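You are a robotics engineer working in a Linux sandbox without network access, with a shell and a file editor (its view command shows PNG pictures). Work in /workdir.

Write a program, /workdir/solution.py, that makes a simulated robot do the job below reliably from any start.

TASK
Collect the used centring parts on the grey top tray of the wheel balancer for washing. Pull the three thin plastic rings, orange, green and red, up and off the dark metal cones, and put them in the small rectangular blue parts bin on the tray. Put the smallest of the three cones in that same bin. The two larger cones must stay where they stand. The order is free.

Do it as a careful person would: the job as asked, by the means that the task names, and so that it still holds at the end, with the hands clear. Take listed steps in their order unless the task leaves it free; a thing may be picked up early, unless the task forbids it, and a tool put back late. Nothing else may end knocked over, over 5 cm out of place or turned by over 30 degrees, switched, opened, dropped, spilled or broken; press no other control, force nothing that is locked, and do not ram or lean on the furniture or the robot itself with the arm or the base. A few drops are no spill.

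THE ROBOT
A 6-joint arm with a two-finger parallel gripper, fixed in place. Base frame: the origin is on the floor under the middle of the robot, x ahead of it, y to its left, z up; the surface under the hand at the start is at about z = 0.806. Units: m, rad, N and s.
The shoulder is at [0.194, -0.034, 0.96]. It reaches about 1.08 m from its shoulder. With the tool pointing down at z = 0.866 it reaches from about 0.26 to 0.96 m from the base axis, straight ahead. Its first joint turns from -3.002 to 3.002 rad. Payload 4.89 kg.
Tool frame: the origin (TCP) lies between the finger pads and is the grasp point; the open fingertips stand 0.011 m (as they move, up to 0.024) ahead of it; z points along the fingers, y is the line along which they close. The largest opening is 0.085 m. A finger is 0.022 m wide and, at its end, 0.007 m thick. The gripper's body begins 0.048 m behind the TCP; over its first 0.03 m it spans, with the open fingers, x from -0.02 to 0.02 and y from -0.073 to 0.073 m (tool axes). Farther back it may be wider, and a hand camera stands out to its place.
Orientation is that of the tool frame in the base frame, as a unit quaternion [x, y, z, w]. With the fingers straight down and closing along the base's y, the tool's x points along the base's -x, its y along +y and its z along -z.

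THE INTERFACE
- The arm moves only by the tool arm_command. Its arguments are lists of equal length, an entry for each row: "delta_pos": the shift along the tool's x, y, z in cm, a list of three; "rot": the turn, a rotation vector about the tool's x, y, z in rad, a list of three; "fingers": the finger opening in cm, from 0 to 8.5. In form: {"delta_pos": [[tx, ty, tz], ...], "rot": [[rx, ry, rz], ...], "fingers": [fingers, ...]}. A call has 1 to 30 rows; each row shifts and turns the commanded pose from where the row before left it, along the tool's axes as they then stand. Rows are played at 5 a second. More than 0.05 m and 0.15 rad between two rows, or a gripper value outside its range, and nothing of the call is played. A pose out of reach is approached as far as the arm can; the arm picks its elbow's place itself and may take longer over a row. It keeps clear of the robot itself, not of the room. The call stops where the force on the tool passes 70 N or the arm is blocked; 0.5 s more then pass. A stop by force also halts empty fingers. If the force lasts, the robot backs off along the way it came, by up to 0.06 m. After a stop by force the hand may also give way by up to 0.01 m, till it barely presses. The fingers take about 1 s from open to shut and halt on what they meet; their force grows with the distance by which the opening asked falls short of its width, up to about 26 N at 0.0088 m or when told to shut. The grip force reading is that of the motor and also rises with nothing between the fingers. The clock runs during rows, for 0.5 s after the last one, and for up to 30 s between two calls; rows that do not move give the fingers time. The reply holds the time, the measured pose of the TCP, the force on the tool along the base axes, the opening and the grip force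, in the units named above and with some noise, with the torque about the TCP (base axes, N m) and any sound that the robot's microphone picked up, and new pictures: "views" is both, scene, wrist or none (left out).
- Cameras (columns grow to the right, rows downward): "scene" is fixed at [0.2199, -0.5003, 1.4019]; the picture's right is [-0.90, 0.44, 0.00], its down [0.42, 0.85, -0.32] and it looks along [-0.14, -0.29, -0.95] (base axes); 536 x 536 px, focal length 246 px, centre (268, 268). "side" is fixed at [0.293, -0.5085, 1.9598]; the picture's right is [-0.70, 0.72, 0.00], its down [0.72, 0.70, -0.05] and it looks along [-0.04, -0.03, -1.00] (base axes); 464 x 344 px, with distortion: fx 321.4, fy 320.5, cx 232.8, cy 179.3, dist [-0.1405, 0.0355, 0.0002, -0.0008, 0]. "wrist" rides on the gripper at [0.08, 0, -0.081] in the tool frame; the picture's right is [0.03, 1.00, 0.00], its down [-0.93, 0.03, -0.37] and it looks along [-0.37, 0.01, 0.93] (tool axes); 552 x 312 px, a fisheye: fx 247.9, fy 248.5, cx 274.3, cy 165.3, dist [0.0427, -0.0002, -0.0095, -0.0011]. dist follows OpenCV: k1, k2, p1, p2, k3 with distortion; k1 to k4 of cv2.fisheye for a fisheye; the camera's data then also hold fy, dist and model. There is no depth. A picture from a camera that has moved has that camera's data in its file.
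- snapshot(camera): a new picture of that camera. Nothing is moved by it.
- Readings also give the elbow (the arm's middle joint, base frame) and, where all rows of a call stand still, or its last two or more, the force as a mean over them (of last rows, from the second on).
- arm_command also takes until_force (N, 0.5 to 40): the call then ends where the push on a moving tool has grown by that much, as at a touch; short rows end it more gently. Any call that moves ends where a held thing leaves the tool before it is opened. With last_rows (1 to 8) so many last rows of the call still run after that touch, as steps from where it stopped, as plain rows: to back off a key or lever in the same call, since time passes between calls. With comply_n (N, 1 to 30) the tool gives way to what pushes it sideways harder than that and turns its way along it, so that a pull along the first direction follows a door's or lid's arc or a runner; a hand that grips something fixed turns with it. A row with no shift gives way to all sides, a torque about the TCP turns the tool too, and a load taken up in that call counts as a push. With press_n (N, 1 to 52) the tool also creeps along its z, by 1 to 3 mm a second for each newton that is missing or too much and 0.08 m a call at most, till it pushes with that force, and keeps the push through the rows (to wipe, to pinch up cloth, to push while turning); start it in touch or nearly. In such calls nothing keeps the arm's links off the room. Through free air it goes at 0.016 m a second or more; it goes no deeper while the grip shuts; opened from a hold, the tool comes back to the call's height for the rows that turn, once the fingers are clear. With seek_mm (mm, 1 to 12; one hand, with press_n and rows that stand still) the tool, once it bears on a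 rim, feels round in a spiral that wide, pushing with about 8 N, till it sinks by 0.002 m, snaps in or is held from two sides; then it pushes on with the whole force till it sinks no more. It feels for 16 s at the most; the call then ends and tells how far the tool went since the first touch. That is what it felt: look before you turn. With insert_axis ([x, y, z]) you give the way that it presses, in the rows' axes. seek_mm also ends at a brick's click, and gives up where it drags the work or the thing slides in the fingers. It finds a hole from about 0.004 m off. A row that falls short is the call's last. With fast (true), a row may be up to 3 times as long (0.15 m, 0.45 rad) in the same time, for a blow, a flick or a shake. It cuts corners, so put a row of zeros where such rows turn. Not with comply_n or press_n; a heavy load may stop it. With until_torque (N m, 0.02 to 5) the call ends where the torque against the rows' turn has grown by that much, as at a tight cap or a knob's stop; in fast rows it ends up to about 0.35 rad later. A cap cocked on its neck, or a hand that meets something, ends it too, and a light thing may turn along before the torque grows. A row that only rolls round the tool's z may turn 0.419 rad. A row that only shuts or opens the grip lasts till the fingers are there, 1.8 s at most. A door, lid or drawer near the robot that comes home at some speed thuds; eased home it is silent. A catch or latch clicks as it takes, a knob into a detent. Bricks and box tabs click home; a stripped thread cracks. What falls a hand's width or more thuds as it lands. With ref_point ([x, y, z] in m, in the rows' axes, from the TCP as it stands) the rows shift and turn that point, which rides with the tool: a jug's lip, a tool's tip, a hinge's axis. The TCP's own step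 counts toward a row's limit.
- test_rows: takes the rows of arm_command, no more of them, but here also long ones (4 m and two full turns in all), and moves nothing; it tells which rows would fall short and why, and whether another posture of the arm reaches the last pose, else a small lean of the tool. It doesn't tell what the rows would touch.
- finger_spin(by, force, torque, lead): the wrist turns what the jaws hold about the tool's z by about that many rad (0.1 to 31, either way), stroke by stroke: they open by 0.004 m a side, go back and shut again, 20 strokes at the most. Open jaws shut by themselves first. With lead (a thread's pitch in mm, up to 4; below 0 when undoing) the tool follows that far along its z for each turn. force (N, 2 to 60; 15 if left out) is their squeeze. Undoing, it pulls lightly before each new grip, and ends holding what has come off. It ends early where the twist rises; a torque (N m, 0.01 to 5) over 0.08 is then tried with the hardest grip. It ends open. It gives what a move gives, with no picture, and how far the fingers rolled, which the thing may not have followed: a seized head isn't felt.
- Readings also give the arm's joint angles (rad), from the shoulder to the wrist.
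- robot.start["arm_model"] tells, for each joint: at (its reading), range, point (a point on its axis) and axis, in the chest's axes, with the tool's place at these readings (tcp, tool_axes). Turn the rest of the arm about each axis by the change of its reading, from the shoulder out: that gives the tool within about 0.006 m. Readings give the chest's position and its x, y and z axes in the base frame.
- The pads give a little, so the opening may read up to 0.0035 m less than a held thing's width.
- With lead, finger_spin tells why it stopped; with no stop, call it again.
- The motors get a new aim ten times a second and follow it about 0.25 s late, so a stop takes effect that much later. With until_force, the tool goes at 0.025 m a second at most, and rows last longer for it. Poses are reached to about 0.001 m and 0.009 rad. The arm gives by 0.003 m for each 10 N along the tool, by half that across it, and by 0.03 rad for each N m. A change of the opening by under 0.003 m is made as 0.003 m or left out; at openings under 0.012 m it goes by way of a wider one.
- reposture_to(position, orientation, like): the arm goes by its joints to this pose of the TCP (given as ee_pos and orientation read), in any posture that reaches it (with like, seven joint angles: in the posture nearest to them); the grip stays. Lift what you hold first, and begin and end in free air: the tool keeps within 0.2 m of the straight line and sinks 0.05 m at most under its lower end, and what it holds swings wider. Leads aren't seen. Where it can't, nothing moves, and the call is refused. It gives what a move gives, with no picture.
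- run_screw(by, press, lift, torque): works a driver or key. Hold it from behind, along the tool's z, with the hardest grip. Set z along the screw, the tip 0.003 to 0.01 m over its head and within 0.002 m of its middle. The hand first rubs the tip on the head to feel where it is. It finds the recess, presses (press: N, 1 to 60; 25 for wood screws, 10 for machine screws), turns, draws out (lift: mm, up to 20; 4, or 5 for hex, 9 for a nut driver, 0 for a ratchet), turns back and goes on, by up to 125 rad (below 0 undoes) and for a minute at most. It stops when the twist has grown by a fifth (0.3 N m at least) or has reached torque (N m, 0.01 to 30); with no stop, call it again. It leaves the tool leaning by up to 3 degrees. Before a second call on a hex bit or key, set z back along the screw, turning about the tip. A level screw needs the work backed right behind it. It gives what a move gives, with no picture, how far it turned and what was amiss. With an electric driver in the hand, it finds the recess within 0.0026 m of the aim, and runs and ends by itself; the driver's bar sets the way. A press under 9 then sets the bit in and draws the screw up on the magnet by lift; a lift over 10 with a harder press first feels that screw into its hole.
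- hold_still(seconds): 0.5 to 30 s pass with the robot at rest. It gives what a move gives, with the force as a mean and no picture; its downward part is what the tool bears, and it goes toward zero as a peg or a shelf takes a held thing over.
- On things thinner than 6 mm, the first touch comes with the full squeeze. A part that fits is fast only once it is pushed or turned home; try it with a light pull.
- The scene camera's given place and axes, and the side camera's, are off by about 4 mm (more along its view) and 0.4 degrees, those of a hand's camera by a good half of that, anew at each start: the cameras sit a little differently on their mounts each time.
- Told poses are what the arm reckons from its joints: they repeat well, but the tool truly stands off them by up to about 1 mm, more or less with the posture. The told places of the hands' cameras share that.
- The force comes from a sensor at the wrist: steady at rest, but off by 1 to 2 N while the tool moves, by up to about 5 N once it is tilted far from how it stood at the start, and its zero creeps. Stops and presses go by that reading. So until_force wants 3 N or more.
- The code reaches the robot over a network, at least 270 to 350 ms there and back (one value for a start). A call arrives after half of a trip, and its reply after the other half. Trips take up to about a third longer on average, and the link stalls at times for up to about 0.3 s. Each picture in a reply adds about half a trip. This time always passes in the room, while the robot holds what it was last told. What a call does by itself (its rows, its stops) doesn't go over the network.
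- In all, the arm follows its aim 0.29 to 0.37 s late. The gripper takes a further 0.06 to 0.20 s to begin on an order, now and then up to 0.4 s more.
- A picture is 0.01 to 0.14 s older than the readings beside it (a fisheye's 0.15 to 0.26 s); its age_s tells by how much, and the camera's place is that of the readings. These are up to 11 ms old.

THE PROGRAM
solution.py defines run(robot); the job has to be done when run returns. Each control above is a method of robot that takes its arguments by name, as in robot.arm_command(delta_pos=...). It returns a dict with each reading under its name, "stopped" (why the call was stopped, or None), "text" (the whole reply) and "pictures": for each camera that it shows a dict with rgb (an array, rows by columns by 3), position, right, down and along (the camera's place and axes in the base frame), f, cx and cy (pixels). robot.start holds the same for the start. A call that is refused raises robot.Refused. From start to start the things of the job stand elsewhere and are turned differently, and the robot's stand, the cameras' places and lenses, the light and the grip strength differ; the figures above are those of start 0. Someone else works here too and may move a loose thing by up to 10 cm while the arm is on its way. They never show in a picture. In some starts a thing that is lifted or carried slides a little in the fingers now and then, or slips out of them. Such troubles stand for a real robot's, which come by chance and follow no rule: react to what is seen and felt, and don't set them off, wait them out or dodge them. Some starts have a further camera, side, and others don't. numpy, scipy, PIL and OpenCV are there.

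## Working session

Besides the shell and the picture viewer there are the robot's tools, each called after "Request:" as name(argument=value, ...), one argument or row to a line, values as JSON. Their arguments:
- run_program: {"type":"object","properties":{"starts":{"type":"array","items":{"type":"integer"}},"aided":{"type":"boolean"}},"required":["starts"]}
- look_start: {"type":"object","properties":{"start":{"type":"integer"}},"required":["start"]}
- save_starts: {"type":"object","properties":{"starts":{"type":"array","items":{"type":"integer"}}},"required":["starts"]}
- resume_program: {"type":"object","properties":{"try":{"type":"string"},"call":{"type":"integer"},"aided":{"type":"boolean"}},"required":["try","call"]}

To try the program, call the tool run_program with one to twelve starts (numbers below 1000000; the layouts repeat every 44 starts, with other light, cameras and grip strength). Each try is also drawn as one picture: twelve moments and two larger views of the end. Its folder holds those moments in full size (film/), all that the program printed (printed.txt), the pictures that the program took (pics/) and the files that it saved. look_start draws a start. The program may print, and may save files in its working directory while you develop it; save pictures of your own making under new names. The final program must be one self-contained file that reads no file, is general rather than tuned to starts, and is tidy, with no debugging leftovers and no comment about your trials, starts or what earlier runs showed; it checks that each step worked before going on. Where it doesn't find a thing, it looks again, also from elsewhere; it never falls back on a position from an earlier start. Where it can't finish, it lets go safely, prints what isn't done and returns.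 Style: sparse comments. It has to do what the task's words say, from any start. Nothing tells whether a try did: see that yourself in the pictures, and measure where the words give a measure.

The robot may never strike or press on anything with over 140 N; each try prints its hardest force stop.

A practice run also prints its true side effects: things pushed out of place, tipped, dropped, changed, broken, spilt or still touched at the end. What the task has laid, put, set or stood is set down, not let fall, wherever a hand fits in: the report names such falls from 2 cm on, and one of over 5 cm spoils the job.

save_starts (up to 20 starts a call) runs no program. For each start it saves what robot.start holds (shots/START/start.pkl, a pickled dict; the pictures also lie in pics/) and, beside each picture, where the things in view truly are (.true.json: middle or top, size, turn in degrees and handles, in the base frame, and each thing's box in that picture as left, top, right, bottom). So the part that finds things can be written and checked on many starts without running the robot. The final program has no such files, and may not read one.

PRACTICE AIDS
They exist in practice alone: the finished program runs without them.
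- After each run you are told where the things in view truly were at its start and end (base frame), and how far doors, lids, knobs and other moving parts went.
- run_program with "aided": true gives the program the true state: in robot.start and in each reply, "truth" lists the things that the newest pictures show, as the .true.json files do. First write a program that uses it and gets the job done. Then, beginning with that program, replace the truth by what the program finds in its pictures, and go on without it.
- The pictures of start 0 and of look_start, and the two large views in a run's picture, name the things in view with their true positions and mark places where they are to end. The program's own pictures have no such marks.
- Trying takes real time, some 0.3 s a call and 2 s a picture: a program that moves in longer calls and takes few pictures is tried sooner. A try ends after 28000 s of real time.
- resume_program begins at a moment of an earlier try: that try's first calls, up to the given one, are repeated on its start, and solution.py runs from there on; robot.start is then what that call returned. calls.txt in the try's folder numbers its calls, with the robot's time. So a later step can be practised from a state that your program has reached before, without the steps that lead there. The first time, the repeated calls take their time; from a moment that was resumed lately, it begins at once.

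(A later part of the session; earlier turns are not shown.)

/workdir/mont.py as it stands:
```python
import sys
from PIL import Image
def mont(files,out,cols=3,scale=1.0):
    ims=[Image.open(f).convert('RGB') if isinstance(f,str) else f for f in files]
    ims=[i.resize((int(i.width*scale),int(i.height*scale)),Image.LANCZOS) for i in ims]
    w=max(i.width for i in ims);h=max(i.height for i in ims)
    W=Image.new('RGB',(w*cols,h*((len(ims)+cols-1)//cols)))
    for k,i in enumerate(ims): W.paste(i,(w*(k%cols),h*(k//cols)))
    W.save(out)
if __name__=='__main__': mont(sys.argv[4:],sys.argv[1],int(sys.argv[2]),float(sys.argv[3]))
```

View /workdir/pics/m1033.png

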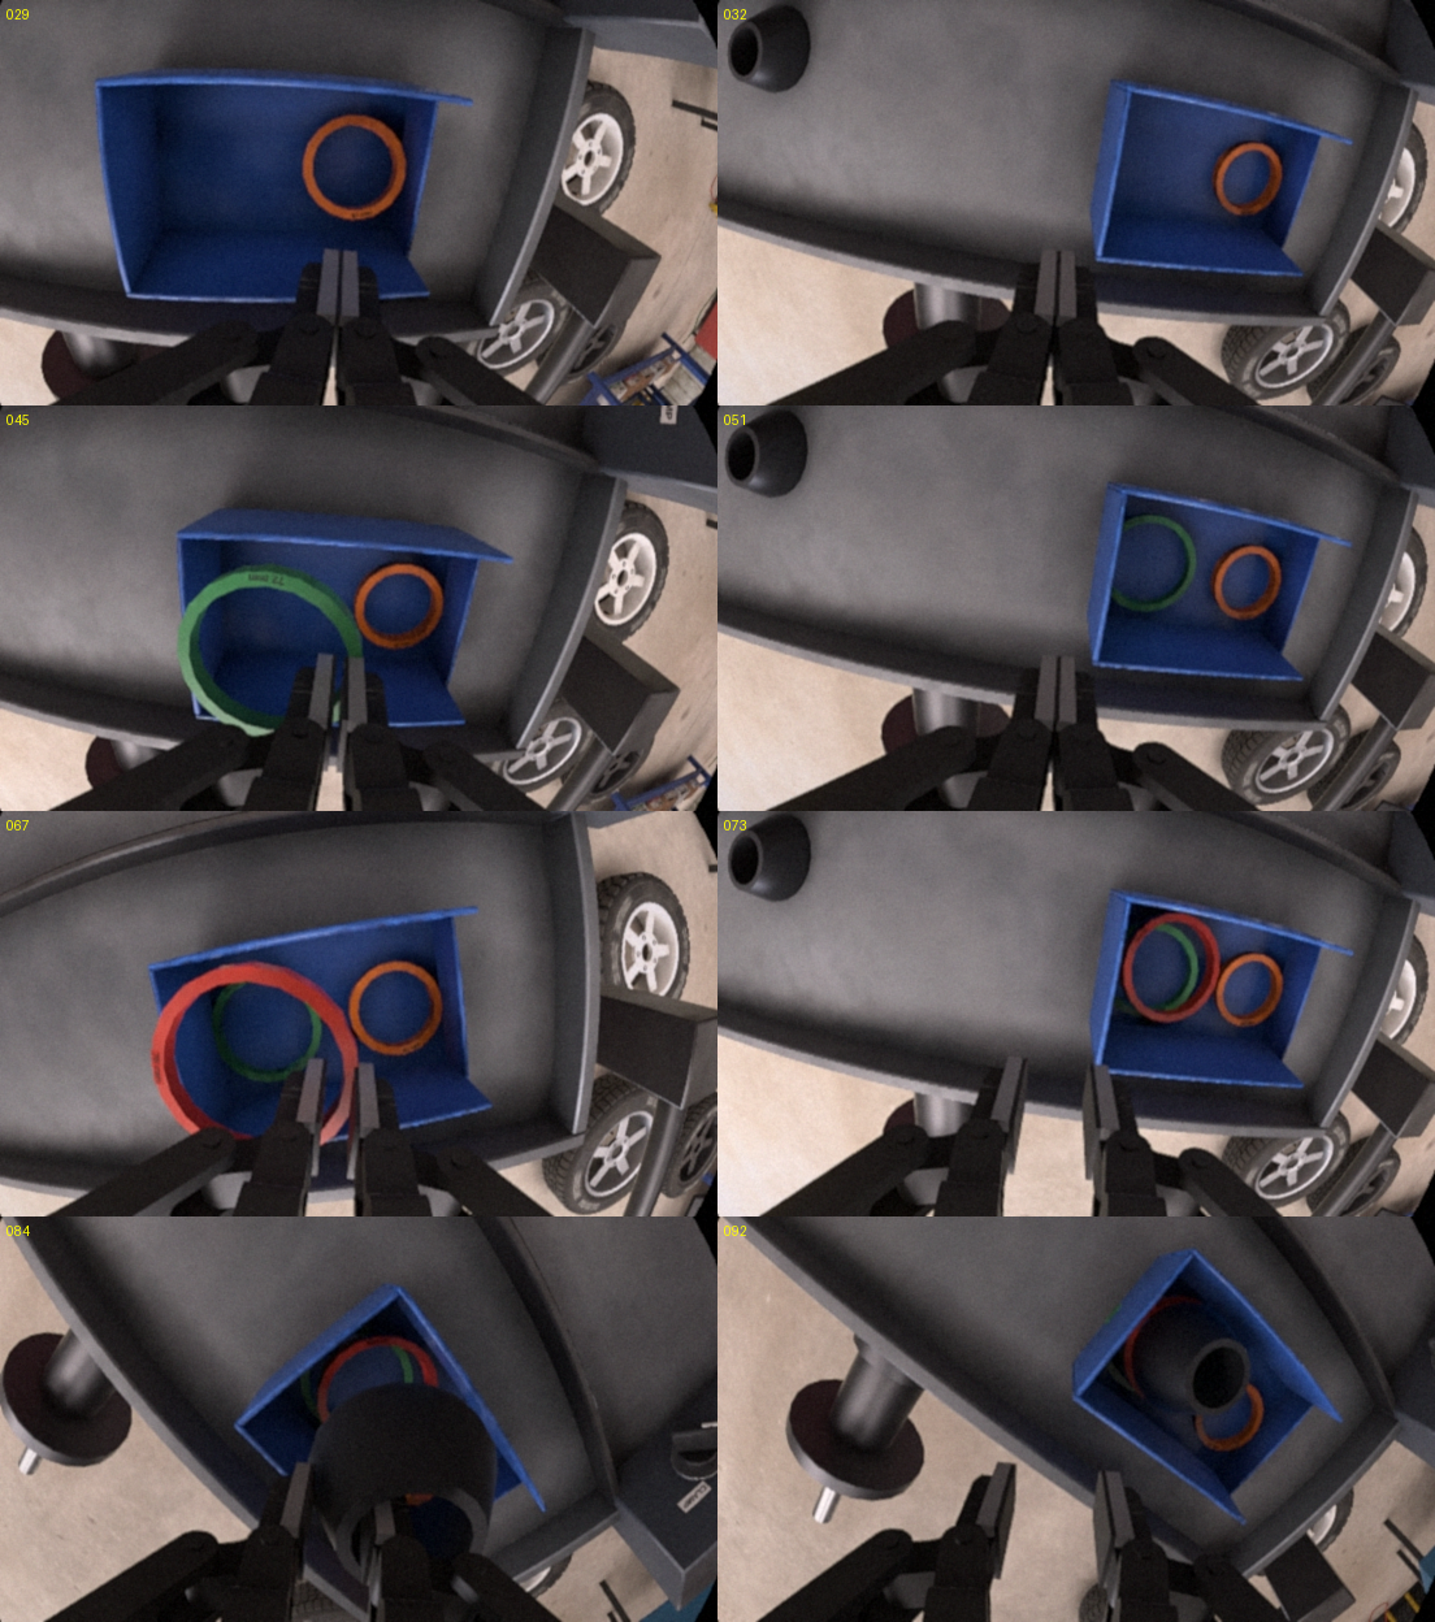

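```bash
cd /workdir && cat src/40_plan.py; cat src/10_things.py
```

```text
# ---------------------------------------------------------------- planning

TRAVEL_HEIGHT = 0.098
APPROACH = 0.06
RING_OPENING, CONE_OPENING, WALL_OPENING = 0.028, 0.04, 0.018


@dataclass
class Grasp:
    pose: Pose
    opening: float
    held: Part
    cost: float


@dataclass
class Release:
    pose: Pose
    opening: float
    fall: float


def cheapest(known_cost, further_cost):
    """Index and cost of the best option; the further cost is reckoned only for those that can still win."""
    order = np.argsort(known_cost)[:min(np.isfinite(known_cost).sum(), 30000)]
    best, least = None, np.inf
    for ids in np.array_split(order, len(order) // 80 + 1):
        if not len(ids) or known_cost[ids[0]] >= least:
            break
        cost = known_cost[ids] + further_cost(ids)
        if cost.min() < least:
            best, least = ids[cost.argmin()], cost.min()
    return best, least


def tightness(gap, least, ample):
    return np.where(gap < least, np.inf, 1.5 * (excess(ample, gap) / ample) ** 2)


def orientations(leans, rolls):
    """Tool axes for each roll, pointing down and leaning to twelve sides by each of the leans."""
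    down = Pose.from_axes(None, heading(np.asarray(rolls) + np.pi / 2), np.tile(-UP, (len(rolls), 1))).R
    lean, side = lattice(np.radians(leans), np.arange(12) * np.pi / 6).T
    tips = Rot.from_rotvec(np.vstack([np.zeros(3), lean[:, None] * heading(side + rolls[0])])).as_matrix()
    return (tips[:, None] @ down).reshape(-1, 3, 3)


def wall_grasps(part):
    """Poses that pinch the part's wall, or its two faces; the part in the hand for each; and their costs."""
    ring = part.is_ring
    pitches = np.arange(-50, 51, 10) if ring else np.arange(-20, 21, 10)
    slants = [-16, -8, 0, 8, 16, 24] + [75, 90, 105] * int(abs(part.axis[2]) < 0.9)
    pasts = [0.007, 0.005, 0.0035, 0.002, 0.0005, -0.001] if ring else [0.006, 0.002, -0.002, -0.006]
    face, around, pitch, slant, flip, past = lattice(
        (-1, 1), np.arange(24) * np.pi / 12, np.radians(pitches), np.radians(slants), (-1, 1), pasts).T[..., None]
    by_faces = slant > 1
    normal, outward = face * part.axis, heading(around[:, 0]) @ frame(part.axis, (0.01, 0, 1)).T
    tangent = np.cross(normal, outward)
    y, back = outward * np.cos(slant) - normal * np.sin(slant), normal * np.cos(slant) + outward * np.sin(slant)
    x, z = tangent * np.cos(pitch) + back * np.sin(pitch), tangent * np.sin(pitch) - back * np.cos(pitch)
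    wall = part.radius - 0.004 if ring else part.radius + np.where(face > 0, 0.004, 0.005)
    offset = np.where(by_faces, part.radius - 0.005, wall) * outward
    tip = part.centre + offset + past * z + 0.012 * np.sin(pitch) * x * ring
    poses = Pose.from_axes(tip - tip_lead(0.012) * z, flip * y, z)

    skew = slant - by_faces * np.pi / 2
    cost = 1.5 * pitch ** 2 + np.where(skew < 0, 8, 3) * skew ** 2 + 2.5 * by_faces
    cost = cost + ((pasts[0] - past) / (0.01 if ring else 0.014)) ** 2
    if ring and part.tilt < 0.2:
        cost = np.where(past > part.height / 2 - 0.001, np.inf, cost)

    def held(i):
        squared = turn(tangent[i], skew[i, 0])
        centre = part.centre + offset[i] - squared @ offset[i]
        return poses[i].in_hand(replace(part, centre=centre, axis=squared @ part.axis))

    return poses, held, cost[:, 0]


class Planner:
    """Chooses poses and routes that the arm reaches and that keep the hand clear of the balancer and the things."""

    def __init__(self, arm, view):
        self.arm, self.kin, self.tray = arm, arm.kin, None
        self.eye, self.eye_axes = (view.pos - arm.pose.p) @ arm.pose.R, view.axes @ arm.pose.R

    def gap(self, sweep, pts, room, things=()):
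        """For each option, the least distance of the points from anything but the floor over the poses of a sweep."""
        least = np.full(len(sweep[0].p), 0.02)
        for poses in sweep:
            live = least > 0
            world = poses[live].world(pts)
            gap = np.full(world.shape[:2], 0.04)
            local = self.tray.local(world)
            tests = [(self.tray.wall_distance, local[..., 2] < Tray.RIM + 0.03),
                     (self.tray.fixture_distance, abs(local[..., 1]) > 0.28)]
            tests += [(t.distance, flat_distance(world, t.centre) < t.extent + 0.03) for t in things]
            for distance, near in tests:
                if near.any():
                    gap[near] = np.minimum(gap[near], distance(world[near]))
            least[live] = np.minimum(least[live], (gap - room).min(1))
        return least

    def wrist_gap(self, poses):
        wrist = self.kin.wrist_points(poses)
        return np.minimum(self.tray.fixture_distance(wrist), wrist[..., 2] - self.tray.centre[2] - 0.06).min(-1) - 0.06

    def lowest(self, poses, pts, room=0):
        return (poses.R[..., 2, :] @ pts.T - room).min(-1) + poses.p[..., 2] - self.tray.centre[2]

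    def effort(self, poses):
        rolling = abs(self.kin.roll(poses) - self.kin.roll(self.arm.pose))
        return self.kin.strain(poses) + np.where(poses.lean < 1.1, 0.6 * poses.lean ** 2, np.inf) + 0.02 * rolling

    def route(self, goal, held=None, step=0.04):
        """Poses that rise above everything on the tray, cross to the goal and sink to it."""
        start, kin = self.arm.pose, self.kin
        pts = hand_shape(mm(self.arm.width))[0]
        pts = pts if held is None else np.vstack([pts, held.rims])
        rolls, zs = (kin.roll(start), kin.roll(goal)), (start.R[:, 2], goal.R[:, 2])
        turning = abs(rolls[1] - rolls[0]) + angle_between(*zs)
        n = 2 + int(max(np.linalg.norm(goal.p - start.p) / step, turning / 0.12) / 3)
        way = kin.rolled(np.linspace(start.p, goal.p, n), unit(np.linspace(*zs, n)), np.linspace(*rolls, n))
        way = way.shifted(excess(TRAVEL_HEIGHT, self.lowest(way, pts))[:, None] * UP)
        for _ in range(30):
            way = kin.within_reach(way)
            close = np.minimum(self.tray.fixture_distance(way.world(pts)).min(1), self.wrist_gap(way)) < 0.03
            if not close.any():
                break
            way = way.shifted(0.005 * close[:, None] * (self.tray.axes[:, 1] + UP))
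        return start.path_through([way[i] for i in range(n)] + [goal], step)

    def viewpoint(self, target, height, earlier=()):
        """A pose from which the hand's camera sees the target, from another side than the earlier views did."""
        axes = orientations((12, 24, 36), np.arange(12) * np.pi / 6)
        bearings = unit(lattice((-0.42, 0, 0.42), (-0.1,), (1,))) @ self.eye_axes
        i, j = lattice(range(len(axes)), range(len(bearings))).T
        sight = np.einsum("nij,nj->ni", axes[i], bearings[j])
        rise = self.tray.centre[2] + height - target[2]
        poses = Pose(target - sight * rise / np.maximum(-sight[:, 2:], 0.3) - axes[i] @ self.eye, axes[i])
        cost = self.effort(poses) + 2 * excess(angle_between(sight, -UP), 0.55) ** 2
        cost += 0.1 * np.linalg.norm(poses.p - self.arm.pose.p, axis=1)
        for view in earlier:
            cost += 4 * excess(0.7, angle_between(sight, target - view.pos)) ** 2
        pts, room = hand_shape(mm(self.arm.opening))

        def crowding(ids):
            gap = np.minimum(self.gap([poses[ids]], pts, room), self.wrist_gap(poses[ids]))
            return np.where((gap < 0.015) | (self.lowest(poses[ids], pts) < TRAVEL_HEIGHT), np.inf, 0)

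        best, _ = cheapest(cost, crowding)
        return None if best is None else poses[best]

    def grasp(self, part, others, failed=()):
        poses, held, cost = wall_grasps(part)
        cost += self.effort(poses) + self.kin.strain(poses.backed(APPROACH)) + self.kin.strain(poses.shifted(0.03 * UP))
        for pose in failed:
            cost += 1.5 * np.exp(-np.sum((poses.p - pose.p) ** 2, 1) / 0.02 ** 2)
        found = []
        for opening, surcharge in ((RING_OPENING, 0), (0.02, 0.4)) if part.is_ring else ((CONE_OPENING, 0), (0.065, 1)):
            pts, room = hand_shape(mm(opening))
            usable = np.isfinite(cost)
            usable[usable] = self.lowest(poses[usable], pts, room) > 0.001

            def crowding(ids):
                at = poses[ids]
                sweep = [at.backed(d) for d in (0.006, 0.02, 0.04, APPROACH)] + [at.backed(APPROACH).shifted(0.03 * UP)]
                resting = np.minimum(self.gap([at], pts, room, others), self.wrist_gap(at))
                own = np.min([part.distance(p.world(pts)).min(1) for p in (at, sweep[1])], 0)
                return (tightness(self.gap(sweep, pts, room, others), 0.001, 0.008) + tightness(own, 0.0005, 0.005)
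                        + np.where(resting < 0.0005, np.inf, 0))

            limit = min([g.cost for g in found], default=np.inf)
            best, total = cheapest(np.where(usable & (cost + surcharge < limit), cost + surcharge, np.inf), crowding)
            if best is not None:
                found.append(Grasp(poses[best], opening, held(best), total))
        return min(found, key=lambda g: g.cost, default=None)

    def release(self, held, spots, spot_costs, others, yaw, leans=(6, 12, 18, 24, 30, 36)):
        """The pose that sets the held part down on one of the spots, as level and as low as there is room for."""
        axes = orientations(leans, yaw + np.arange(24) * np.pi / 12)
        sag = -(axes[:, 2] @ (held.rims - held.centre).T).min(1)
        keep = sag < sag.min() + 0.02
        axes, sag = axes[keep], sag[keep]
        i, j, k = np.indices((len(axes), len(spots), 5)).reshape(3, -1)
        height = sag[i] + np.array([0, 0.004, 0.009, 0.016, 0.028])[k]
        poses = Pose(spots[j] + height[:, None] * UP - (axes @ held.centre)[i], axes[i])
        fall = height - held.height / 2
        cost = spot_costs[j] + 40 * fall + (fall / 0.015) ** 2
        cost += self.effort(poses) + self.kin.strain(poses.shifted(0.07 * UP))
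        opening = max(self.arm.width + 0.011, 0.016)
        pts, room = hand_shape(mm(opening))
        walls = [t for t in others if isinstance(t, Bin)]

        def crowding(ids):
            at = poses[ids]
            sweep = [at.shifted(d * UP) for d in (0.002, 0.02, 0.04, 0.06)]
            blocked = (self.lowest(at, pts, room) < 0) | (self.wrist_gap(at) < 0)
            return (tightness(self.gap(sweep, pts, room, others), 0.0015, 0.007) + np.where(blocked, np.inf, 0)
                    + tightness(self.gap([at], held.rims, 0, walls), 0, 0.003))

        best, _ = cheapest(cost, crowding)
        return None if best is None else Release(poses[best], opening, fall[best])

    def drag(self, tub, home, contents):
        """Poses that slide the bin to another place by a pinch on one of its high walls; None if there are none."""
        wall, along, pitch, flip = lattice(np.arange(3) * np.pi / 2, np.linspace(-0.6, 0.6, 7),
                                           np.radians(np.arange(-40, 41, 10)), (-1, 1)).T[..., None]
        normal, tangent = heading(wall[:, 0]), heading(wall[:, 0] + np.pi / 2)
        z = tangent * np.sin(pitch) - UP * np.cos(pitch)
        rim = tub.scale * (normal + along * tangent + UP) * np.append(Bin.HALF - Bin.WALL / 2, Bin.HEIGHT)
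        pinches = Pose.from_axes(rim - 0.005 * z, flip * normal, z)
        shift, spin = home.centre - tub.centre, wrap(home.yaw - tub.yaw)
        stations = [Placed(tub.centre + t * shift, tub.yaw + t * spin) for t in np.linspace(0, 1, 12)]
        way = [Pose(s.world(pinches.p), s.axes @ pinches.R) for s in stations]
        cost = np.mean([self.effort(p) for p in way + [way[0].backed(APPROACH)]], 0) + 0.3 * along[:, 0] ** 2
        pts, room = hand_shape(mm(WALL_OPENING))

        def crowding(ids):
            gaps = self.gap([p[ids] for p in way], pts, room), self.gap([way[0][ids]], pts, room, contents + [tub])
            return tightness(np.minimum(*gaps), 0.001, 0.008)

        best, _ = cheapest(cost, crowding)
        return None if best is None else [p[best] for p in way]


# ---------------------------------------------------------------- shapes

RING_RADII = {"orange ring": 0.0275, "green ring": 0.034, "red ring": 0.0365}
RING_WALL = 0.0055
CONE_RADII = {"small cone": (0.04, 0.025), "middle cone": (0.05, 0.03), "large cone": (0.06, 0.035)}
CONE_HEIGHT, CONE_BORE = 0.045, 0.02
USUAL_SCALE = 0.96
ROUGH_TRAY_HEIGHT = 0.81


@dataclass
class Placed:
    centre: np.ndarray
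    yaw: float

    @cached_property
    def axes(self):
        return turn(UP, self.yaw)

    def world(self, pts):
        return np.asarray(pts, float) @ self.axes.T + self.centre

    def local(self, pts):
        return (pts - self.centre) @ self.axes


@dataclass
class Tray(Placed):
    """Its centre lies on the tray's floor; the lanes run along y, with the console at -y."""
    HALF = np.array([0.376, 0.398])
    WALL, RIM = 0.012, 0.04
    DIVIDERS, DIVIDER_HALF, DIVIDER_TOP = (-0.1444, 0.1064), 0.004, 0.035
    LANES = lattice([-0.32, -0.26, -0.2, -0.08, -0.02, 0.04, 0.17, 0.24, 0.31], np.linspace(-0.32, 0.33, 12), [0])
    OVERVIEW = lattice([-0.25, -0.02, 0.24], [0.2, -0.16], [0])
    SCREEN = lattice([-0.14, -0.09, 0.15, 0.2], [-0.43], [0.2, 0.25, 0.37, 0.4])
    CONTROLS = [((0.042, -0.39, 0.06), (0.152, -0.367, 0.1)), ((-0.1, -0.39, 0.03), (-0.036, -0.352, 0.09))]
    FIXTURES = CONTROLS + [
        ((-0.15, -0.47, 0.0), (0.205, -0.389, 0.13)),      # console
        ((-0.18, -0.52, 0.13), (0.24, -0.42, 0.47)),       # monitor
        ((-0.9, -0.9, -0.1), (-0.27, -0.46, 0.1)),         # hinge of the hood
        ((-0.9, -0.9, 0.1), (-0.39, -0.46, 0.9)),          # hood
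        ((-0.44, 0.315, -0.05), (-0.39, 0.365, 0.095))]    # distance arm

    def holds(self, pts, margin=0.0):
        return np.all(abs(self.local(pts)[..., :2]) < self.HALF - margin, -1)

    def wall_distance(self, pts):
        p = self.local(pts)
        across = abs(np.max(abs(p[..., :2]) - self.HALF, -1) - self.WALL / 2) - self.WALL / 2
        lane = np.minimum(*[abs(p[..., 0] - x) for x in self.DIVIDERS]) - self.DIVIDER_HALF
        gaps = [np.stack([across, p[..., 2] - self.RIM], -1), np.stack([lane, p[..., 2] - self.DIVIDER_TOP], -1)]
        return np.minimum(*[box_distance(g, -1, 0) for g in gaps])

    def fixture_distance(self, pts):
        p = self.local(pts)
        low, high = p.reshape(-1, 3).min(0) - 0.1, p.reshape(-1, 3).max(0) + 0.1
        near = [box_distance(p, *b) for b in self.FIXTURES if np.all(b[0] < high) and np.all(b[1] > low)]
        return np.min(near + [np.full(p.shape[:-1], 0.1)], 0)


@dataclass
class Bin(Placed):
    """An open box; its centre lies on the tray, and its low end wall is at -y."""
    scale: float = USUAL_SCALE
    HALF = np.array([0.0523, 0.0802])
    HEIGHT, LOW_END, WALL, FLOOR = 0.0765, 0.039, 0.0032, 0.003
    extent = 0.1

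    def faces(self):
        top = self.HEIGHT
        sides = [[(s, -1, 0), (s, 1, 0), (s, 1, top), (s, -1, top)] for s in (-1, 1)]
        ends = [[(-1, s, 0), (1, s, 0), (1, s, z), (-1, s, z)] for s, z in ((1, top), (-1, self.LOW_END))]
        floor = [[(-1, -1, 0), (1, -1, 0), (1, 1, 0), (-1, 1, 0)]]
        return self.world(self.scale * np.append(self.HALF, 1) * (sides + ends + floor))

    def holds(self, point):
        p = self.local(point) / self.scale
        return bool(np.all(abs(p[:2]) < self.HALF - 0.006) and p[2] < self.HEIGHT)

    def distance(self, pts):
        p = self.local(pts) / self.scale
        out = abs(p[..., :2]) - self.HALF
        through = abs(out + self.WALL / 2) - self.WALL / 2
        end_top = np.where(p[..., 1] > 0, self.HEIGHT, self.LOW_END)
        side = np.stack([through[..., 0], out[..., 1], p[..., 2] - self.HEIGHT], -1)
        end = np.stack([out[..., 0], through[..., 1], p[..., 2] - end_top], -1)
        return self.scale * np.minimum(box_distance(side, -1, 0), box_distance(end, -1, 0))


@dataclass
class Part:
    """A ring or a cone: a bored body of revolution whose axis points from its wide end to its narrow end."""
    centre: np.ndarray
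    axis: np.ndarray
    wide: float
    narrow: float
    bore: float
    height: float

    @classmethod
    def ring(cls, name, centre, axis, radius):
        outer = radius + RING_WALL / 2
        return cls(centre, unit(axis), outer, outer, outer - RING_WALL, 0.01 * radius / RING_RADII[name])

    @classmethod
    def cone(cls, name, foot, scale=USUAL_SCALE):
        wide, narrow, bore, height = scale * np.array(CONE_RADII[name] + (CONE_BORE, CONE_HEIGHT))
        return cls(foot + UP * height / 2, UP, wide, narrow, bore, height)

    @property
    def is_ring(self):
        return self.wide == self.narrow

    @property
    def radius(self):
        return (self.narrow + self.bore) / 2

    @property
    def extent(self):
        return np.hypot(self.wide, self.height / 2)

    @property
    def tilt(self):
        return np.arccos(np.clip(abs(self.axis[2]) if self.is_ring else self.axis[2], -1, 1))

    def end(self, sign):
        return self.centre + sign * self.axis * self.height / 2

    @cached_property
    def rims(self):
        return np.vstack([circle(self.end(s), self.axis, r, 40) for s, r in ((-1, self.wide), (1, self.narrow))])

    def moved(self, p, R):
        return replace(self, centre=p + R @ self.centre, axis=R @ self.axis)

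    def distance(self, pts, solid=False):
        d = pts - self.centre
        z = d @ self.axis
        rho = np.sqrt(np.maximum(np.sum(d * d, -1) - z * z, 0))
        h, bore = self.height / 2, -self.wide if solid else self.bore
        return polygon_distance(rho, z, [(bore, -h), (self.wide, -h), (self.narrow, h), (bore, h)])


FINGER_HALF_WIDTH = 0.011
MAX_OPENING = 0.085


def tip_lead(opening):
    """How far the fingertips stand ahead of the TCP."""
    return np.sqrt(0.0575 ** 2 - (opening / 2 - 0.0057) ** 2) - 0.033


def pad_edges(opening):
    """Points along the edges of the finger pads that face the hand's camera, in the tool frame."""
    near, far, tip, root = 0.0107, -0.0093, -0.0019, -0.0369
    lines = [((x, y, tip - 0.004), (x, y, root + 0.004)) for x, y in ((near, 0.0018), (near, 0.0072), (far, -0.0003))]
    lines += [((near, 0.002, z), (near, 0.007, z)) for z in (tip, root)]
    lines += [((0.0067, -0.0003, tip), (-0.0067, -0.0003, tip))]
    pts = np.array([np.linspace(a, b, 10) for a, b in lines]) + (0, opening / 2, tip_lead(opening))
    return np.vstack([pts, pts * (1, -1, 1)])


@lru_cache(maxsize=None)
def hand_links(opening_mm):
    """Points along the edges of each link of the fingers, in the tool frame."""
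    y, tip = opening_mm / 2000, tip_lead(opening_mm / 1000)
    shut = 1 - opening_mm / 85
    knuckle = np.array([0.0306, -0.0835]) + 0.0317 * heading(0.8 * shut - 0.12)[:2]
    outlines = [
        (FINGER_HALF_WIDTH, 0.003, [(y, tip - 0.038), (y, tip), (y + 0.0075, tip), (y + 0.0075, tip - 0.038)]),
        (0.0065, 0.004, [(y + 0.0125, tip - 0.006), (y + 0.0125, tip - 0.038)]),
        (0.0135, 0.004, [(y + 0.003, tip - 0.039), (y + 0.0125, tip - 0.039), (y + 0.027, tip - 0.0445),
                         (y + 0.031, tip - 0.049), knuckle + (0.0055, 0.003), knuckle + (0.004, -0.006)]),
        (0.018, 0.005, [(y + 0.0135, tip - 0.05), (0.02, -0.08)])]
    links = []
    for (half, gap, corners), side in product(outlines, (-1, 1)):
        corners = np.array(corners)
        line = np.vstack([np.linspace(a, b, 2 + int(np.linalg.norm(b - a) / gap))
                          for a, b in zip(corners, corners[1:])])
        pts = [(x, side * a, b) for x in (-half, half) for a, b in line]
        links.append(np.array(pts + [(x, side * a, b) for x in (-half / 2, 0, half / 2) for a, b in corners]))
    return links


@lru_cache(maxsize=None)
def hand_shape(opening_mm):
    """Points on the whole hand, in the tool frame, and the room that each wants around it."""
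    palm = lattice([-0.015, 0.015], np.linspace(-0.02, 0.02, 5), [-0.049])
    camera = lattice([0.062, 0.074, 0.087, 0.1], [-0.014, 0, 0.014], [-0.08, -0.112])
    body = [circle(np.array([0, 0, z]), UP, 0.04, 16) for z in (-0.098, -0.13, -0.16)]
    groups = hand_links(opening_mm) + [palm, camera] + body
    room = [0] * 4 + [0.001] * 4 + [0.003] + [0.01] * 4
    return np.vstack(groups), np.repeat(room, [len(g) for g in groups])
```

```bash
cd /workdir && cp solution.py final_v1.py && cp -r src src_bak3 && cat > solution.py <<'E'
def run(robot):
    print(robot.start["text"][:900])
    for x in robot.start.get("truth") or []:
        if 'ring' in x['name'] or 'bin' in x['name']: print({k:x[k] for k in x if k in ('name','centre','tilt','yaw')})
E
```

```text
(no output)
```

Request:
resume_program(
  try="038_start1033",
  call=20,
  aided=true,
)

```text
start 1033: the simulator could not run this start; take another
```

Request:
resume_program(
  try="038_start1033",
  call=32,
  aided=true,
)

```text
start 1033: the program ran to its end; ended at 110 s after 0 calls; force stops 0; side effects: weights18 is still touched; picture: runs/040_start1033/film.png
truly, at the start (base frame, m): hub ring middle [0.444, -0.37, 0.858], turned 126.0 degrees; blue weight bin top [0.099, -0.92, 0.812], turned -2.0 degrees; hub ring middle [0.65, -0.713, 0.858], turned 89.0 degrees; hub ring middle [0.211, -0.613, 0.814], turned -124.0 degrees; blue weight bin middle [0.099, -0.92, 0.846], turned -2.0 degrees; eighty millimetre centring cone middle [0.174, -0.561, 0.831], turned 158.0 degrees; one hundred millimetre centring cone middle [0.447, -0.38, 0.831], turned 21.0 degrees; one hundred twenty millimetre centring cone middle [0.64, -0.715, 0.831], turned -11.0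 degrees; wide wheel balancer shaft middle [-0.174, -0.682, 0.709], turned to -0.0 degrees (shut 0.0, open 360.0)
truly, at the end (base frame, m): hub ring middle [0.106, -0.882, 0.913], turned 104.0 degrees; blue weight bin top [0.099, -0.92, 0.812], turned -2.0 degrees; hub ring middle [0.65, -0.713, 0.858], turned 89.0 degrees; hub ring middle [0.094, -0.965, 0.817], turned -78.0 degrees; blue weight bin middle [0.099, -0.92, 0.846], turned -2.0 degrees; eighty millimetre centring cone middle [0.174, -0.561, 0.831], turned 158.0 degrees; one hundred millimetre centring cone middle [0.447, -0.38, 0.831], turned 21.0 degrees; one hundred twenty millimetre centring cone middle [0.64, -0.715, 0.831], turned -11.0 degrees; wide wheel balancer clamp switch middle [0.287, -1.072, 0.869], turned to -0.0 degrees (shut 0.0, open 90.0); wide wheel balancer stop button middle [0.416, -1.088, 0.889], slid to -0.0 (shut 0.0, open 0.004); wide wheel balancer start button middle [0.485, -1.093, 0.889], slid to -0.0 (shut 0.0, open 0.004); wide wheel balancer shaft middle [-0.174, -0.682, 0.709], turned to -0.0 degrees (shut 0.0, open 360.0)
truly, parts that move: wide wheel balancer shaft turns from 0 (shut) to 360 (open) degrees: -0 at the start, -0 to -0 on the way, -0 at the end; wide wheel balancer distance arm slides from 0 (shut) to 180 (open) mm: -0 at the start, -0 to -0 on the way, -0 at the end; wide wheel balancer start button slides from 0 (shut) to 4 (open) mm: -0 at the start, -0 to -0 on the way, -0 at the end; wide wheel balancer stop button slides from 0 (shut) to 4 (open) mm: -0 at the start, -0 to -0 on the way, -0 at the end; wide wheel balancer clamp switch turns from 0 (shut) to 90 (open) degrees: -0 at the start, -0 to -0 on the way, -0 at the end
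clock: 109.4
ee_pos: [0.1117, -0.9096, 0.9421]
orientation: [0.992, 0.117, -0.031, 0.04]
contact_force: [0.0, -0.7, 0.1]
mean force: [-0.35, -0.67, 0.18]
wrist_torque: [0.11, -0.02, -0.01]
width: 0.004
grip_force: 84.8
joint angles: [-1.649, 1.182, 0.0, 0.257, 1.527, 1.618, 1.255]
elbow: [0.0362, -0.3919, 1.1218]
joints allow a turn about the tool's z of: [1.745, -4.189]
chest position: [-0.0001, -0.0, 0.9601]
chest axes: [[1.0, 0.0, 0.0], [0.0, 1.0, 0.0], [0.0, 0.0, 1.0]]
{'name': 'hub ring', 'centre': [0.106, -0.882, 0.913], 'yaw': 104.0, 'tilt': 7}
{'name': 'blue weight bin', 'yaw': -2.0}
{'name': 'hub ring', 'centre': [0.65, -0.713, 0.858], 'yaw': 89.0, 'tilt': 0}
{'name': 'hub ring', 'centre': [0.094, -0.965, 0.817], 'yaw': -78.0, 'tilt': 0}
{'name': 'blue weight bin', 'centre': [0.099, -0.92, 0.846], 'yaw': -2.0, 'tilt': 0}
{'name': 'eighty millimetre centring cone', 'centre': [0.174, -0.561, 0.831], 'yaw': 158.0, 'tilt': 0}
{'name': 'one hundred millimetre centring cone', 'centre': [0.447, -0.38, 0.831], 'yaw': 21.0, 'tilt': 0}
{'name': 'one hundred twenty millimetre centring cone', 'centre': [0.64, -0.715, 0.831], 'yaw': -11.0, 'tilt': 0}
```

Request:
resume_program(
  try="038_start1033",
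  call=33,
  aided=true,
)

```text
start 1033: the program ran to its end; ended at 116 s after 0 calls; force stops 0; side effects: weights18 is still touched; picture: runs/041_start1033/film.png
truly, at the start (base frame, m): hub ring middle [0.444, -0.37, 0.858], turned 126.0 degrees; blue weight bin top [0.099, -0.92, 0.812], turned -2.0 degrees; hub ring middle [0.65, -0.713, 0.858], turned 89.0 degrees; hub ring middle [0.211, -0.613, 0.814], turned -124.0 degrees; blue weight bin middle [0.099, -0.92, 0.846], turned -2.0 degrees; eighty millimetre centring cone middle [0.174, -0.561, 0.831], turned 158.0 degrees; one hundred millimetre centring cone middle [0.447, -0.38, 0.831], turned 21.0 degrees; one hundred twenty millimetre centring cone middle [0.64, -0.715, 0.831], turned -11.0 degrees; wide wheel balancer shaft middle [-0.174, -0.682, 0.709], turned to -0.0 degrees (shut 0.0, open 360.0)
truly, at the end (base frame, m): hub ring middle [0.105, -0.882, 0.822], turned 103.0 degrees; hub ring middle [0.65, -0.713, 0.858], turned 89.0 degrees; hub ring middle [0.094, -0.965, 0.817], turned -78.0 degrees; blue weight bin middle [0.099, -0.92, 0.846], turned -2.0 degrees; eighty millimetre centring cone middle [0.174, -0.561, 0.831], turned 158.0 degrees; one hundred millimetre centring cone middle [0.447, -0.38, 0.831], turned 21.0 degrees; one hundred twenty millimetre centring cone middle [0.64, -0.715, 0.831], turned -11.0 degrees; wide wheel balancer clamp switch middle [0.287, -1.072, 0.869], turned to -0.0 degrees (shut 0.0, open 90.0); wide wheel balancer stop button middle [0.416, -1.088, 0.889], slid to -0.0 (shut 0.0, open 0.004); wide wheel balancer shaft middle [-0.174, -0.682, 0.709], turned to -0.0 degrees (shut 0.0, open 360.0); wide wheel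 balancer start button middle [0.485, -1.093, 0.889], slid to -0.0 (shut 0.0, open 0.004)
truly, parts that move: wide wheel balancer shaft turns from 0 (shut) to 360 (open) degrees: -0 at the start, -0 to -0 on the way, -0 at the end; wide wheel balancer clamp switch turns from 0 (shut) to 90 (open) degrees: -0 at the start, -0 to -0 on the way, -0 at the end; wide wheel balancer stop button slides from 0 (shut) to 4 (open) mm: -0 at the start, -0 to -0 on the way, -0 at the end; wide wheel balancer start button slides from 0 (shut) to 4 (open) mm: -0 at the start, -0 to -0 on the way, -0 at the end
clock: 115.7
ee_pos: [0.1109, -0.91, 0.8491]
orientation: [0.992, 0.117, -0.036, 0.043]
contact_force: [-0.1, -0.2, -0.1]
wrist_torque: [0.04, -0.02, 0.0]
width: 0.004
grip_force: 84.7
joint angles: [-1.648, 1.168, 0.0, 0.522, 1.789, 1.625, 1.257]
elbow: [0.0371, -0.3901, 1.1261]
joints allow a turn about the tool's z of: [1.745, -4.189]
chest position: [-0.0001, -0.0, 0.9601]
chest axes: [[1.0, 0.0, 0.0], [0.0, 1.0, 0.0], [0.0, 0.0, 1.0]]
stopped in row 20: the force on the tool changed by as much as was asked; the commanded pose now lies on the row's line, as far along as the tool got
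{'name': 'hub ring', 'centre': [0.105, -0.882, 0.822], 'yaw': 103.0, 'tilt': 6}
{'name': 'hub ring', 'centre': [0.65, -0.713, 0.858], 'yaw': 89.0, 'tilt': 0}
{'name': 'hub ring', 'centre': [0.094, -0.965, 0.817], 'yaw': -78.0, 'tilt': 0}
{'name': 'blue weight bin', 'centre': [0.099, -0.92, 0.846], 'yaw': -2.0, 'tilt': 0}
{'name': 'eighty millimetre centring cone', 'centre': [0.174, -0.561, 0.831], 'yaw': 158.0, 'tilt': 0}
{'name': 'one hundred millimetre centring cone', 'centre': [0.447, -0.38, 0.831], 'yaw': 21.0, 'tilt': 0}
{'name': 'one hundred twenty millimetre centring cone', 'centre': [0.64, -0.715, 0.831], 'yaw': -11.0, 'tilt': 0}
```

```bash
cd /workdir && cp final_v1.py solution.py && ls -d runs/*/ | wc -l && ls runs/*/log.pkl | wc -l && grep -h "STOP" runs/02[0-9]_*/trace.txt runs/03*/trace.txt | grep -v "force on the tool changed" | cut -c1-170 | sed 's/^ *//' | head -60
```

```text
138
93
#18 STOP stopped in row 14: the held thing left the tool; the commanded pose is now the measured one [0.2749, -0.816, 0.9345] [-0.4, 0.5, -0.2]
#18 STOP stopped in row 12: the held thing left the tool; the commanded pose is now the measured one [0.1002, -0.8646, 0.924] [0.8, -1.0, -1.2]
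#31 STOP stopped in row 4: the held thing left the tool; the commanded pose is now the measured one [0.1132, -0.9664, 0.931] [0.2, -0.8, -0.7]
#56 STOP stopped in row 8: the held thing left the tool; the commanded pose is now the measured one [0.5356, -0.663, 0.927] [-0.1, -0.4, -0.4]
#61 STOP stopped in row 24: the held thing left the tool; the commanded pose is now the measured one [0.2289, -0.9082, 0.9612] [-0.2, -0.8, -1.3]
#45 STOP stopped in row 5: the held thing left the tool; the commanded pose is now the measured one [0.6226, -0.6291, 0.9426] [0.4, 0.2, -0.1]
#67 STOP stopped in row 7: the held thing left the tool; the commanded pose is now the measured one [0.1679, -0.548, 0.8789] [-0.1, 0.1, -5.7]
#69 STOP stopped in row 5: the held thing left the tool; the commanded pose is now the measured one [0.1764, -0.5873, 0.9568] [0.0, -0.1, 0.1]
#1 STOP out of reach, approached as far as the arm can: row 1 (row 1: the arm would meet the robot's body; short by 0. [-0.3322, -0.701, 1.1234] [0.0, -0.4, -0.1]
#2 STOP out of reach, approached as far as the arm can: row 1 (row 1: the arm would meet the robot's body; short by 0. [-0.3322, -0.701, 1.1234] [0.0, -0.3, -0.2]
#3 STOP out of reach, approached as far as the arm can: row 1 (row 1: the arm would meet the robot's body; short by 0. [-0.3321, -0.701, 1.1234] [-0.2, -0.1, 0.1]
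#5 STOP out of reach, approached as far as the arm can: row 1 (row 1: the arm would meet the robot's body; short by 0. [-0.3321, -0.701, 1.1234] [-0.2, -0.2, 0.5]
#6 STOP out of reach, approached as far as the arm can: row 1 (row 1: the arm would meet the robot's body; short by 0. [-0.3321, -0.701, 1.1234] [0.1, -0.1, 0.4]
#8 STOP out of reach, approached as far as the arm can: row 1 (row 1: the arm would meet the robot's body; short by 0. [-0.3321, -0.701, 1.1234] [-0.1, -0.2, 0.5]
#10 STOP out of reach, approached as far as the arm can: row 1 (row 1: the arm would meet the robot's body; short by 0. [-0.3321, -0.701, 1.1234] [0.1, 0.0, 0.2]
#11 STOP out of reach, approached as far as the arm can: row 1 (row 1: the arm would meet the robot's body; short by 0. [-0.3321, -0.701, 1.1234] [-0.3, -0.2, 0.3]
#12 STOP out of reach, approached as far as the arm can: row 1 (row 1: the arm would meet the robot's body; short by 0. [-0.3321, -0.701, 1.1234] [-0.2, -0.3, 0.4]
#14 STOP out of reach, approached as far as the arm can: row 1 (row 1: the arm would meet the robot's body; short by 0. [-0.3321, -0.701, 1.1234] [-0.1, -0.3, 0.3]
#15 STOP out of reach, approached as far as the arm can: row 1 (row 1: the arm would meet the robot's body; short by 0. [-0.3321, -0.701, 1.1234] [0.0, -0.3, 0.4]
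#16 STOP out of reach, approached as far as the arm can: row 1 (row 1: the arm would meet the robot's body; short by 0. [-0.3321, -0.701, 1.1234] [0.0, 0.0, 0.4]
#18 STOP out of reach, approached as far as the arm can: row 1 (row 1: the arm would meet the robot's body; short by 0. [-0.3321, -0.701, 1.1234] [-0.1, -0.2, 0.7]
#19 STOP out of reach, approached as far as the arm can: row 1 (row 1: the arm would meet the robot's body; short by 0. [-0.3321, -0.701, 1.1234] [-0.2, 0.0, 0.2]
#20 STOP out of reach, approached as far as the arm can: row 1 (row 1: the arm would meet the robot's body; short by 0. [-0.3321, -0.701, 1.1234] [0.0, -0.3, 0.2]
#22 STOP out of reach, approached as far as the arm can: row 1 (row 1: the arm would meet the robot's body; short by 0. [-0.3321, -0.701, 1.1234] [-0.2, -0.2, 0.4]
#23 STOP out of reach, approached as far as the arm can: row 1 (row 1: the arm would meet the robot's body; short by 0. [-0.3321, -0.701, 1.1234] [-0.1, -0.4, 0.4]
#17 STOP stopped in row 5: the held thing left the tool; the commanded pose is now the measured one [0.058, -0.3875, 0.9317] [-0.4, -0.3, 0.0]
#32 STOP stopped in row 13: the held thing left the tool; the commanded pose is now the measured one [0.4117, -0.6155, 0.9399] [0.0, 0.7, 0.5]
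#34 STOP stopped in row 6: the held thing left the tool; the commanded pose is now the measured one [0.1245, -0.5821, 0.9439] [0.4, -0.2, -0.6]
#18 STOP stopped in row 8: the held thing left the tool; the commanded pose is now the measured one [0.2248, -0.5956, 0.8693] [0.2, -1.3, -0.8]
#70 STOP stopped in row 8: the held thing left the tool; the commanded pose is now the measured one [0.2565, -0.5232, 0.8838] [1.0, -0.9, -1.2]
#82 STOP stopped in row 13: the held thing left the tool; the commanded pose is now the measured one [0.3011, -0.6417, 0.9521] [0.3, -1.1, -1.6]
#92 STOP stopped in row 4: the held thing left the tool; the commanded pose is now the measured one [0.2866, -0.6323, 0.9513] [0.0, -0.1, -0.6]
#102 STOP stopped in row 5: the held thing left the tool; the commanded pose is now the measured one [0.3144, -0.6586, 0.9533] [0.5, -0.4, -1.4]
#21 STOP stopped in row 14: the held thing left the tool; the commanded pose is now the measured one [0.1624, -0.895, 0.9327] [-0.4, -0.6, -1.1]
#61 STOP stopped in row 8: the held thing left the tool; the commanded pose is now the measured one [0.2553, -0.5231, 0.8826] [1.0, 0.6, 0.4]
#71 STOP stopped in row 8: the held thing left the tool; the commanded pose is now the measured one [0.29, -0.4989, 0.8797] [0.4, 0.1, -5.9]
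#63 STOP stopped in row 14: the held thing left the tool; the commanded pose is now the measured one [0.1875, -0.5766, 0.9506] [0.2, 0.3, -0.5]
#32 STOP stopped in row 16: the held thing left the tool; the commanded pose is now the measured one [0.1676, -0.8743, 0.9268] [0.5, -0.4, -0.1]
#44 STOP stopped in row 27: the held thing left the tool; the commanded pose is now the measured one [0.1689, -0.8669, 0.9278] [-0.2, -0.4, -0.2]
#22 STOP stopped in row 4: the held thing left the tool; the commanded pose is now the measured one [0.2158, -0.4028, 0.8592] [0.3, -3.7, -0.8]
#93 STOP stopped in row 6: the held thing left the tool; the commanded pose is now the measured one [0.114, -1.0049, 0.8844] [-3.2, 2.0, -2.3]
```

```bash
cd /workdir && cat chk.py | head -60; echo ------; cat binpics.py; ls; ls dev
```

```text
import sys,re
for d in sys.argv[1:]:
    ev=[]
    for l in open(d+'/trace.txt'):
        n=re.search(r'#(\d+)',l); n=n.group(1) if n else '?'
        for k,t in (('pick  -> False','pickF'),('still_there  -> False','moved'),('lay_down','lay'),('left the tool','slip'),('out of reach','reach'),('release  -> None','norelease'),('grasp  -> None','nogrip'),('Traceback','CRASH'),('blocked','BLOCK'),('passed 70','FORCE')):
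            if k in l: ev.append(t+n)
        if re.search(r'in_bin.*-> False',l): ev.append('notin'+n)
        if re.search(r'update_bin.*-> False',l): ev.append('nobin'+n)
        if re.search(r'locate.*-> \[None',l): ev.append('lost'+n)
        m=re.search(r'release  -> .*fall (\d+)',l)
        if m and int(m.group(1))>15: ev.append('fall%s@%s'%(m.group(1),n))
    print(d[5:],' '.join(ev))
------
import sys,glob,numpy as np,cv2
from PIL import Image
from mont import mont
ims=[]; K=int(sys.argv[1])
for d in sys.argv[2:]:
    got=[]
    for f in sorted(glob.glob(d+'/pics/*_wrist.png'))[::-1]:
        im=np.array(Image.open(f).convert('RGB')); h=cv2.cvtColor(im,cv2.COLOR_RGB2HSV)
        m=((h[...,0]>100)&(h[...,0]<125)&(h[...,1]>110)&(h[...,2]>40)).astype(np.uint8)
        n,lab,stt,c=cv2.connectedComponentsWithStats(cv2.dilate(m,np.ones((9,9))))
        if n<2: continue
        k=1+stt[1:,4].argmax()
        if stt[k,4]<9000: continue
        x,y,w,hh=stt[k,:4]; cx,cy=x+w//2,y+hh//2
        import json
        z=json.load(open(f[:-3]+'json'))['position'][2]
        if not (1.045<z<1.078) or not 90<cy<200: continue
        t=Image.fromarray((255*(im/255.)**0.7).astype(np.uint8)).crop((cx-115,cy-115,cx+115,cy+115))
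        t=np.array(t); cv2.putText(t,d.split('start')[1]+' #'+f.split('/')[-1][:3],(3,14),0,0.5,(255,255,0),1); got.append(Image.fromarray(t))
        if len(got)==K: break
    ims+=got[::-1]
mont(ims,'pics/m.png',6,1)
__pycache__
binpics.py
chk.py
dev
dv.py
ed.py
final_v1.py
hist.py
load.py
mk.sh
mont.py
o1.txt
o2.txt
pics
rows.pkl
runs
shots
show.py
solution.py
src
src_bak1
src_bak2
src_bak3
start0
summ.py
summ2.py
t_bin.py
t_coarse.py
t_col.py
t_cone.py
t_creep.py
t_fall.py
t_fing.py
t_fing2.py
t_grip.py
t_held.py
t_hue.py
t_inbin.py
t_inbin2.py
t_kin.py
t_lay.py
t_mon.py
t_mount.py
t_shape.py
t_survey.py
t_survey2.py
t_tray.py
t_tray2.py
t_upd.py
tr.py
tray0.pkl
cam.py
ex1.py
ex2.py
ex3.py
ex4.py
kin.py
mot0.py
noside.py
probe.py
sab.py
w1.py
w2.py
w3.py
wrap.py
```

```bash
cd /workdir && cat > t_slide.py <<'E'
import pickle,glob,sys,numpy as np
from scipy.spatial.transform import Rotation as Rot
np.set_printoptions(precision=1,suppress=True,linewidth=200)
for f in sorted(glob.glob('runs/*/log.pkl')):
    if int(f[5:8])<20: continue
    try: L=pickle.load(open(f,'rb'))
    except Exception as e: continue
    if not isinstance(L,list) or not L or not isinstance(L[0],dict) or not L[0].get('truth'): continue
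    cur=None
    for r in L:
        if 'ee_pos' not in r or 'orientation' not in r: continue
        p=np.array(r['ee_pos']); R=Rot.from_quat(r['orientation']).as_matrix()
        held=r.get('grip_force',0)>30 and 0.0012<r['width']<0.0075
        rings=[x for x in r.get('truth') or [] if x['name']=='hub ring' and 'centre' in x]
        near=[x for x in rings if np.linalg.norm(np.array(x['centre'])-p)<0.06]
        if held:
            if cur is None: cur=[]
            if near:
                x=min(near,key=lambda x:np.linalg.norm(np.array(x['centre'])-p)) if not cur else next((x for x in near if x['size'][0]==cur[0][3]),None)
                if x: cur.append((r['n'],1e3*R.T@(np.array(x['centre'])-p),x['tilt'],x['size'][0],r['clock']))
        elif cur is not None:
            left='left the tool' in (r.get('stopped') or '') or r['width']<0.0012
            if cur:
                dz=[c[1][2]-cur[0][1][2] for c in cur]; dx=[c[1][0]-cur[0][1][0] for c in cur]
                if left or max(np.abs(dz))>2 or max(np.abs(dx))>2:
                    print(f[5:-8],'#%d'%cur[0][0],'z0 %.1f'%cur[0][1][2],'dz',np.array(dz),'dx',np.array(dx),'tilt',[c[2] for c in cur],'LEFT' if left else '')
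            cur=None
E
python3 t_slide.py
```

```text
023_start35 #43 z0 20.5 dz [ 0.  -0.4 -0.5  0.3  0.2 -0.1] dx [ 0.  -0.3 -0.3 -1.5 -1.5 -2.2] tilt [1, 0, 0, 0, 0, 0] 
023_start37 #15 z0 20.6 dz [ 0.  -0.5 -0.5] dx [ 0.  -0.  -0.1] tilt [180, 180, 180] LEFT
023_start37 #27 z0 21.3 dz [ 0.  -0.4 -0.5 -0.6] dx [0.  0.2 0.2 0.1] tilt [180, 180, 180, 162] LEFT
023_start37 #53 z0 20.4 dz [ 0.   0.1 -0. ] dx [0.  0.1 1.1] tilt [0, 0, 0] LEFT
023_start41 #15 z0 24.4 dz [ 0.  -0.   1.2  1.1  1. ] dx [0.  0.1 2.3 2.4 2.2] tilt [74, 74, 165, 165, 165] 
023_start41 #28 z0 23.2 dz [0.  1.9 1.8 5.8 5.7 6.1] dx [0.  1.2 1.1 1.8 2.1 2.6] tilt [90, 89, 89, 13, 22, 21] 
023_start41 #42 z0 22.4 dz [0.  3.2 3.2] dx [0.  0.2 0.1] tilt [0, 3, 3] LEFT
023_start41 #52 z0 17.8 dz [ 0.   9.7  9.7 15.7 14.9 15.6] dx [0.  4.  3.9 2.3 3.  2.2] tilt [44, 45, 45, 9, 4, 3] 
023_start57 #14 z0 22.9 dz [ 0.  -0.1 -0.2] dx [0.  0.1 0.2] tilt [180, 180, 180] LEFT
023_start57 #38 z0 19.6 dz [ 0.  -0.4  0.5  3.3  2.4  2.9  5.8] dx [ 0.  -0.1 -0.2 -0.2 -1.1 -0.6 -0.7] tilt [0, 0, 0, 2, 2, 4, 0] 
028_start107 #17 z0 21.3 dz [0.] dx [0.] tilt [180] LEFT
028_start175 #18 z0 18.8 dz [0.  0.3 0.2] dx [ 0.  -0.5 -0.5] tilt [1, 1, 1] LEFT
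029_start175 #29 z0 19.5 dz [ 0.  -0.3 -0.3] dx [ 0.  -0.1 -0.1] tilt [0, 0, 0] LEFT
029_start175 #41 z0 18.4 dz [0.  0.8 0.7] dx [0. 0. 0.] tilt [0, 0, 0] LEFT
036_start175 #17 z0 19.2 dz [ 0.  -0.2 -0.3  3.1  2.6  3.5] dx [ 0.   0.3  0.3 -0.9 -0.7 -0.9] tilt [1, 1, 1, 2, 8, 8] 
```

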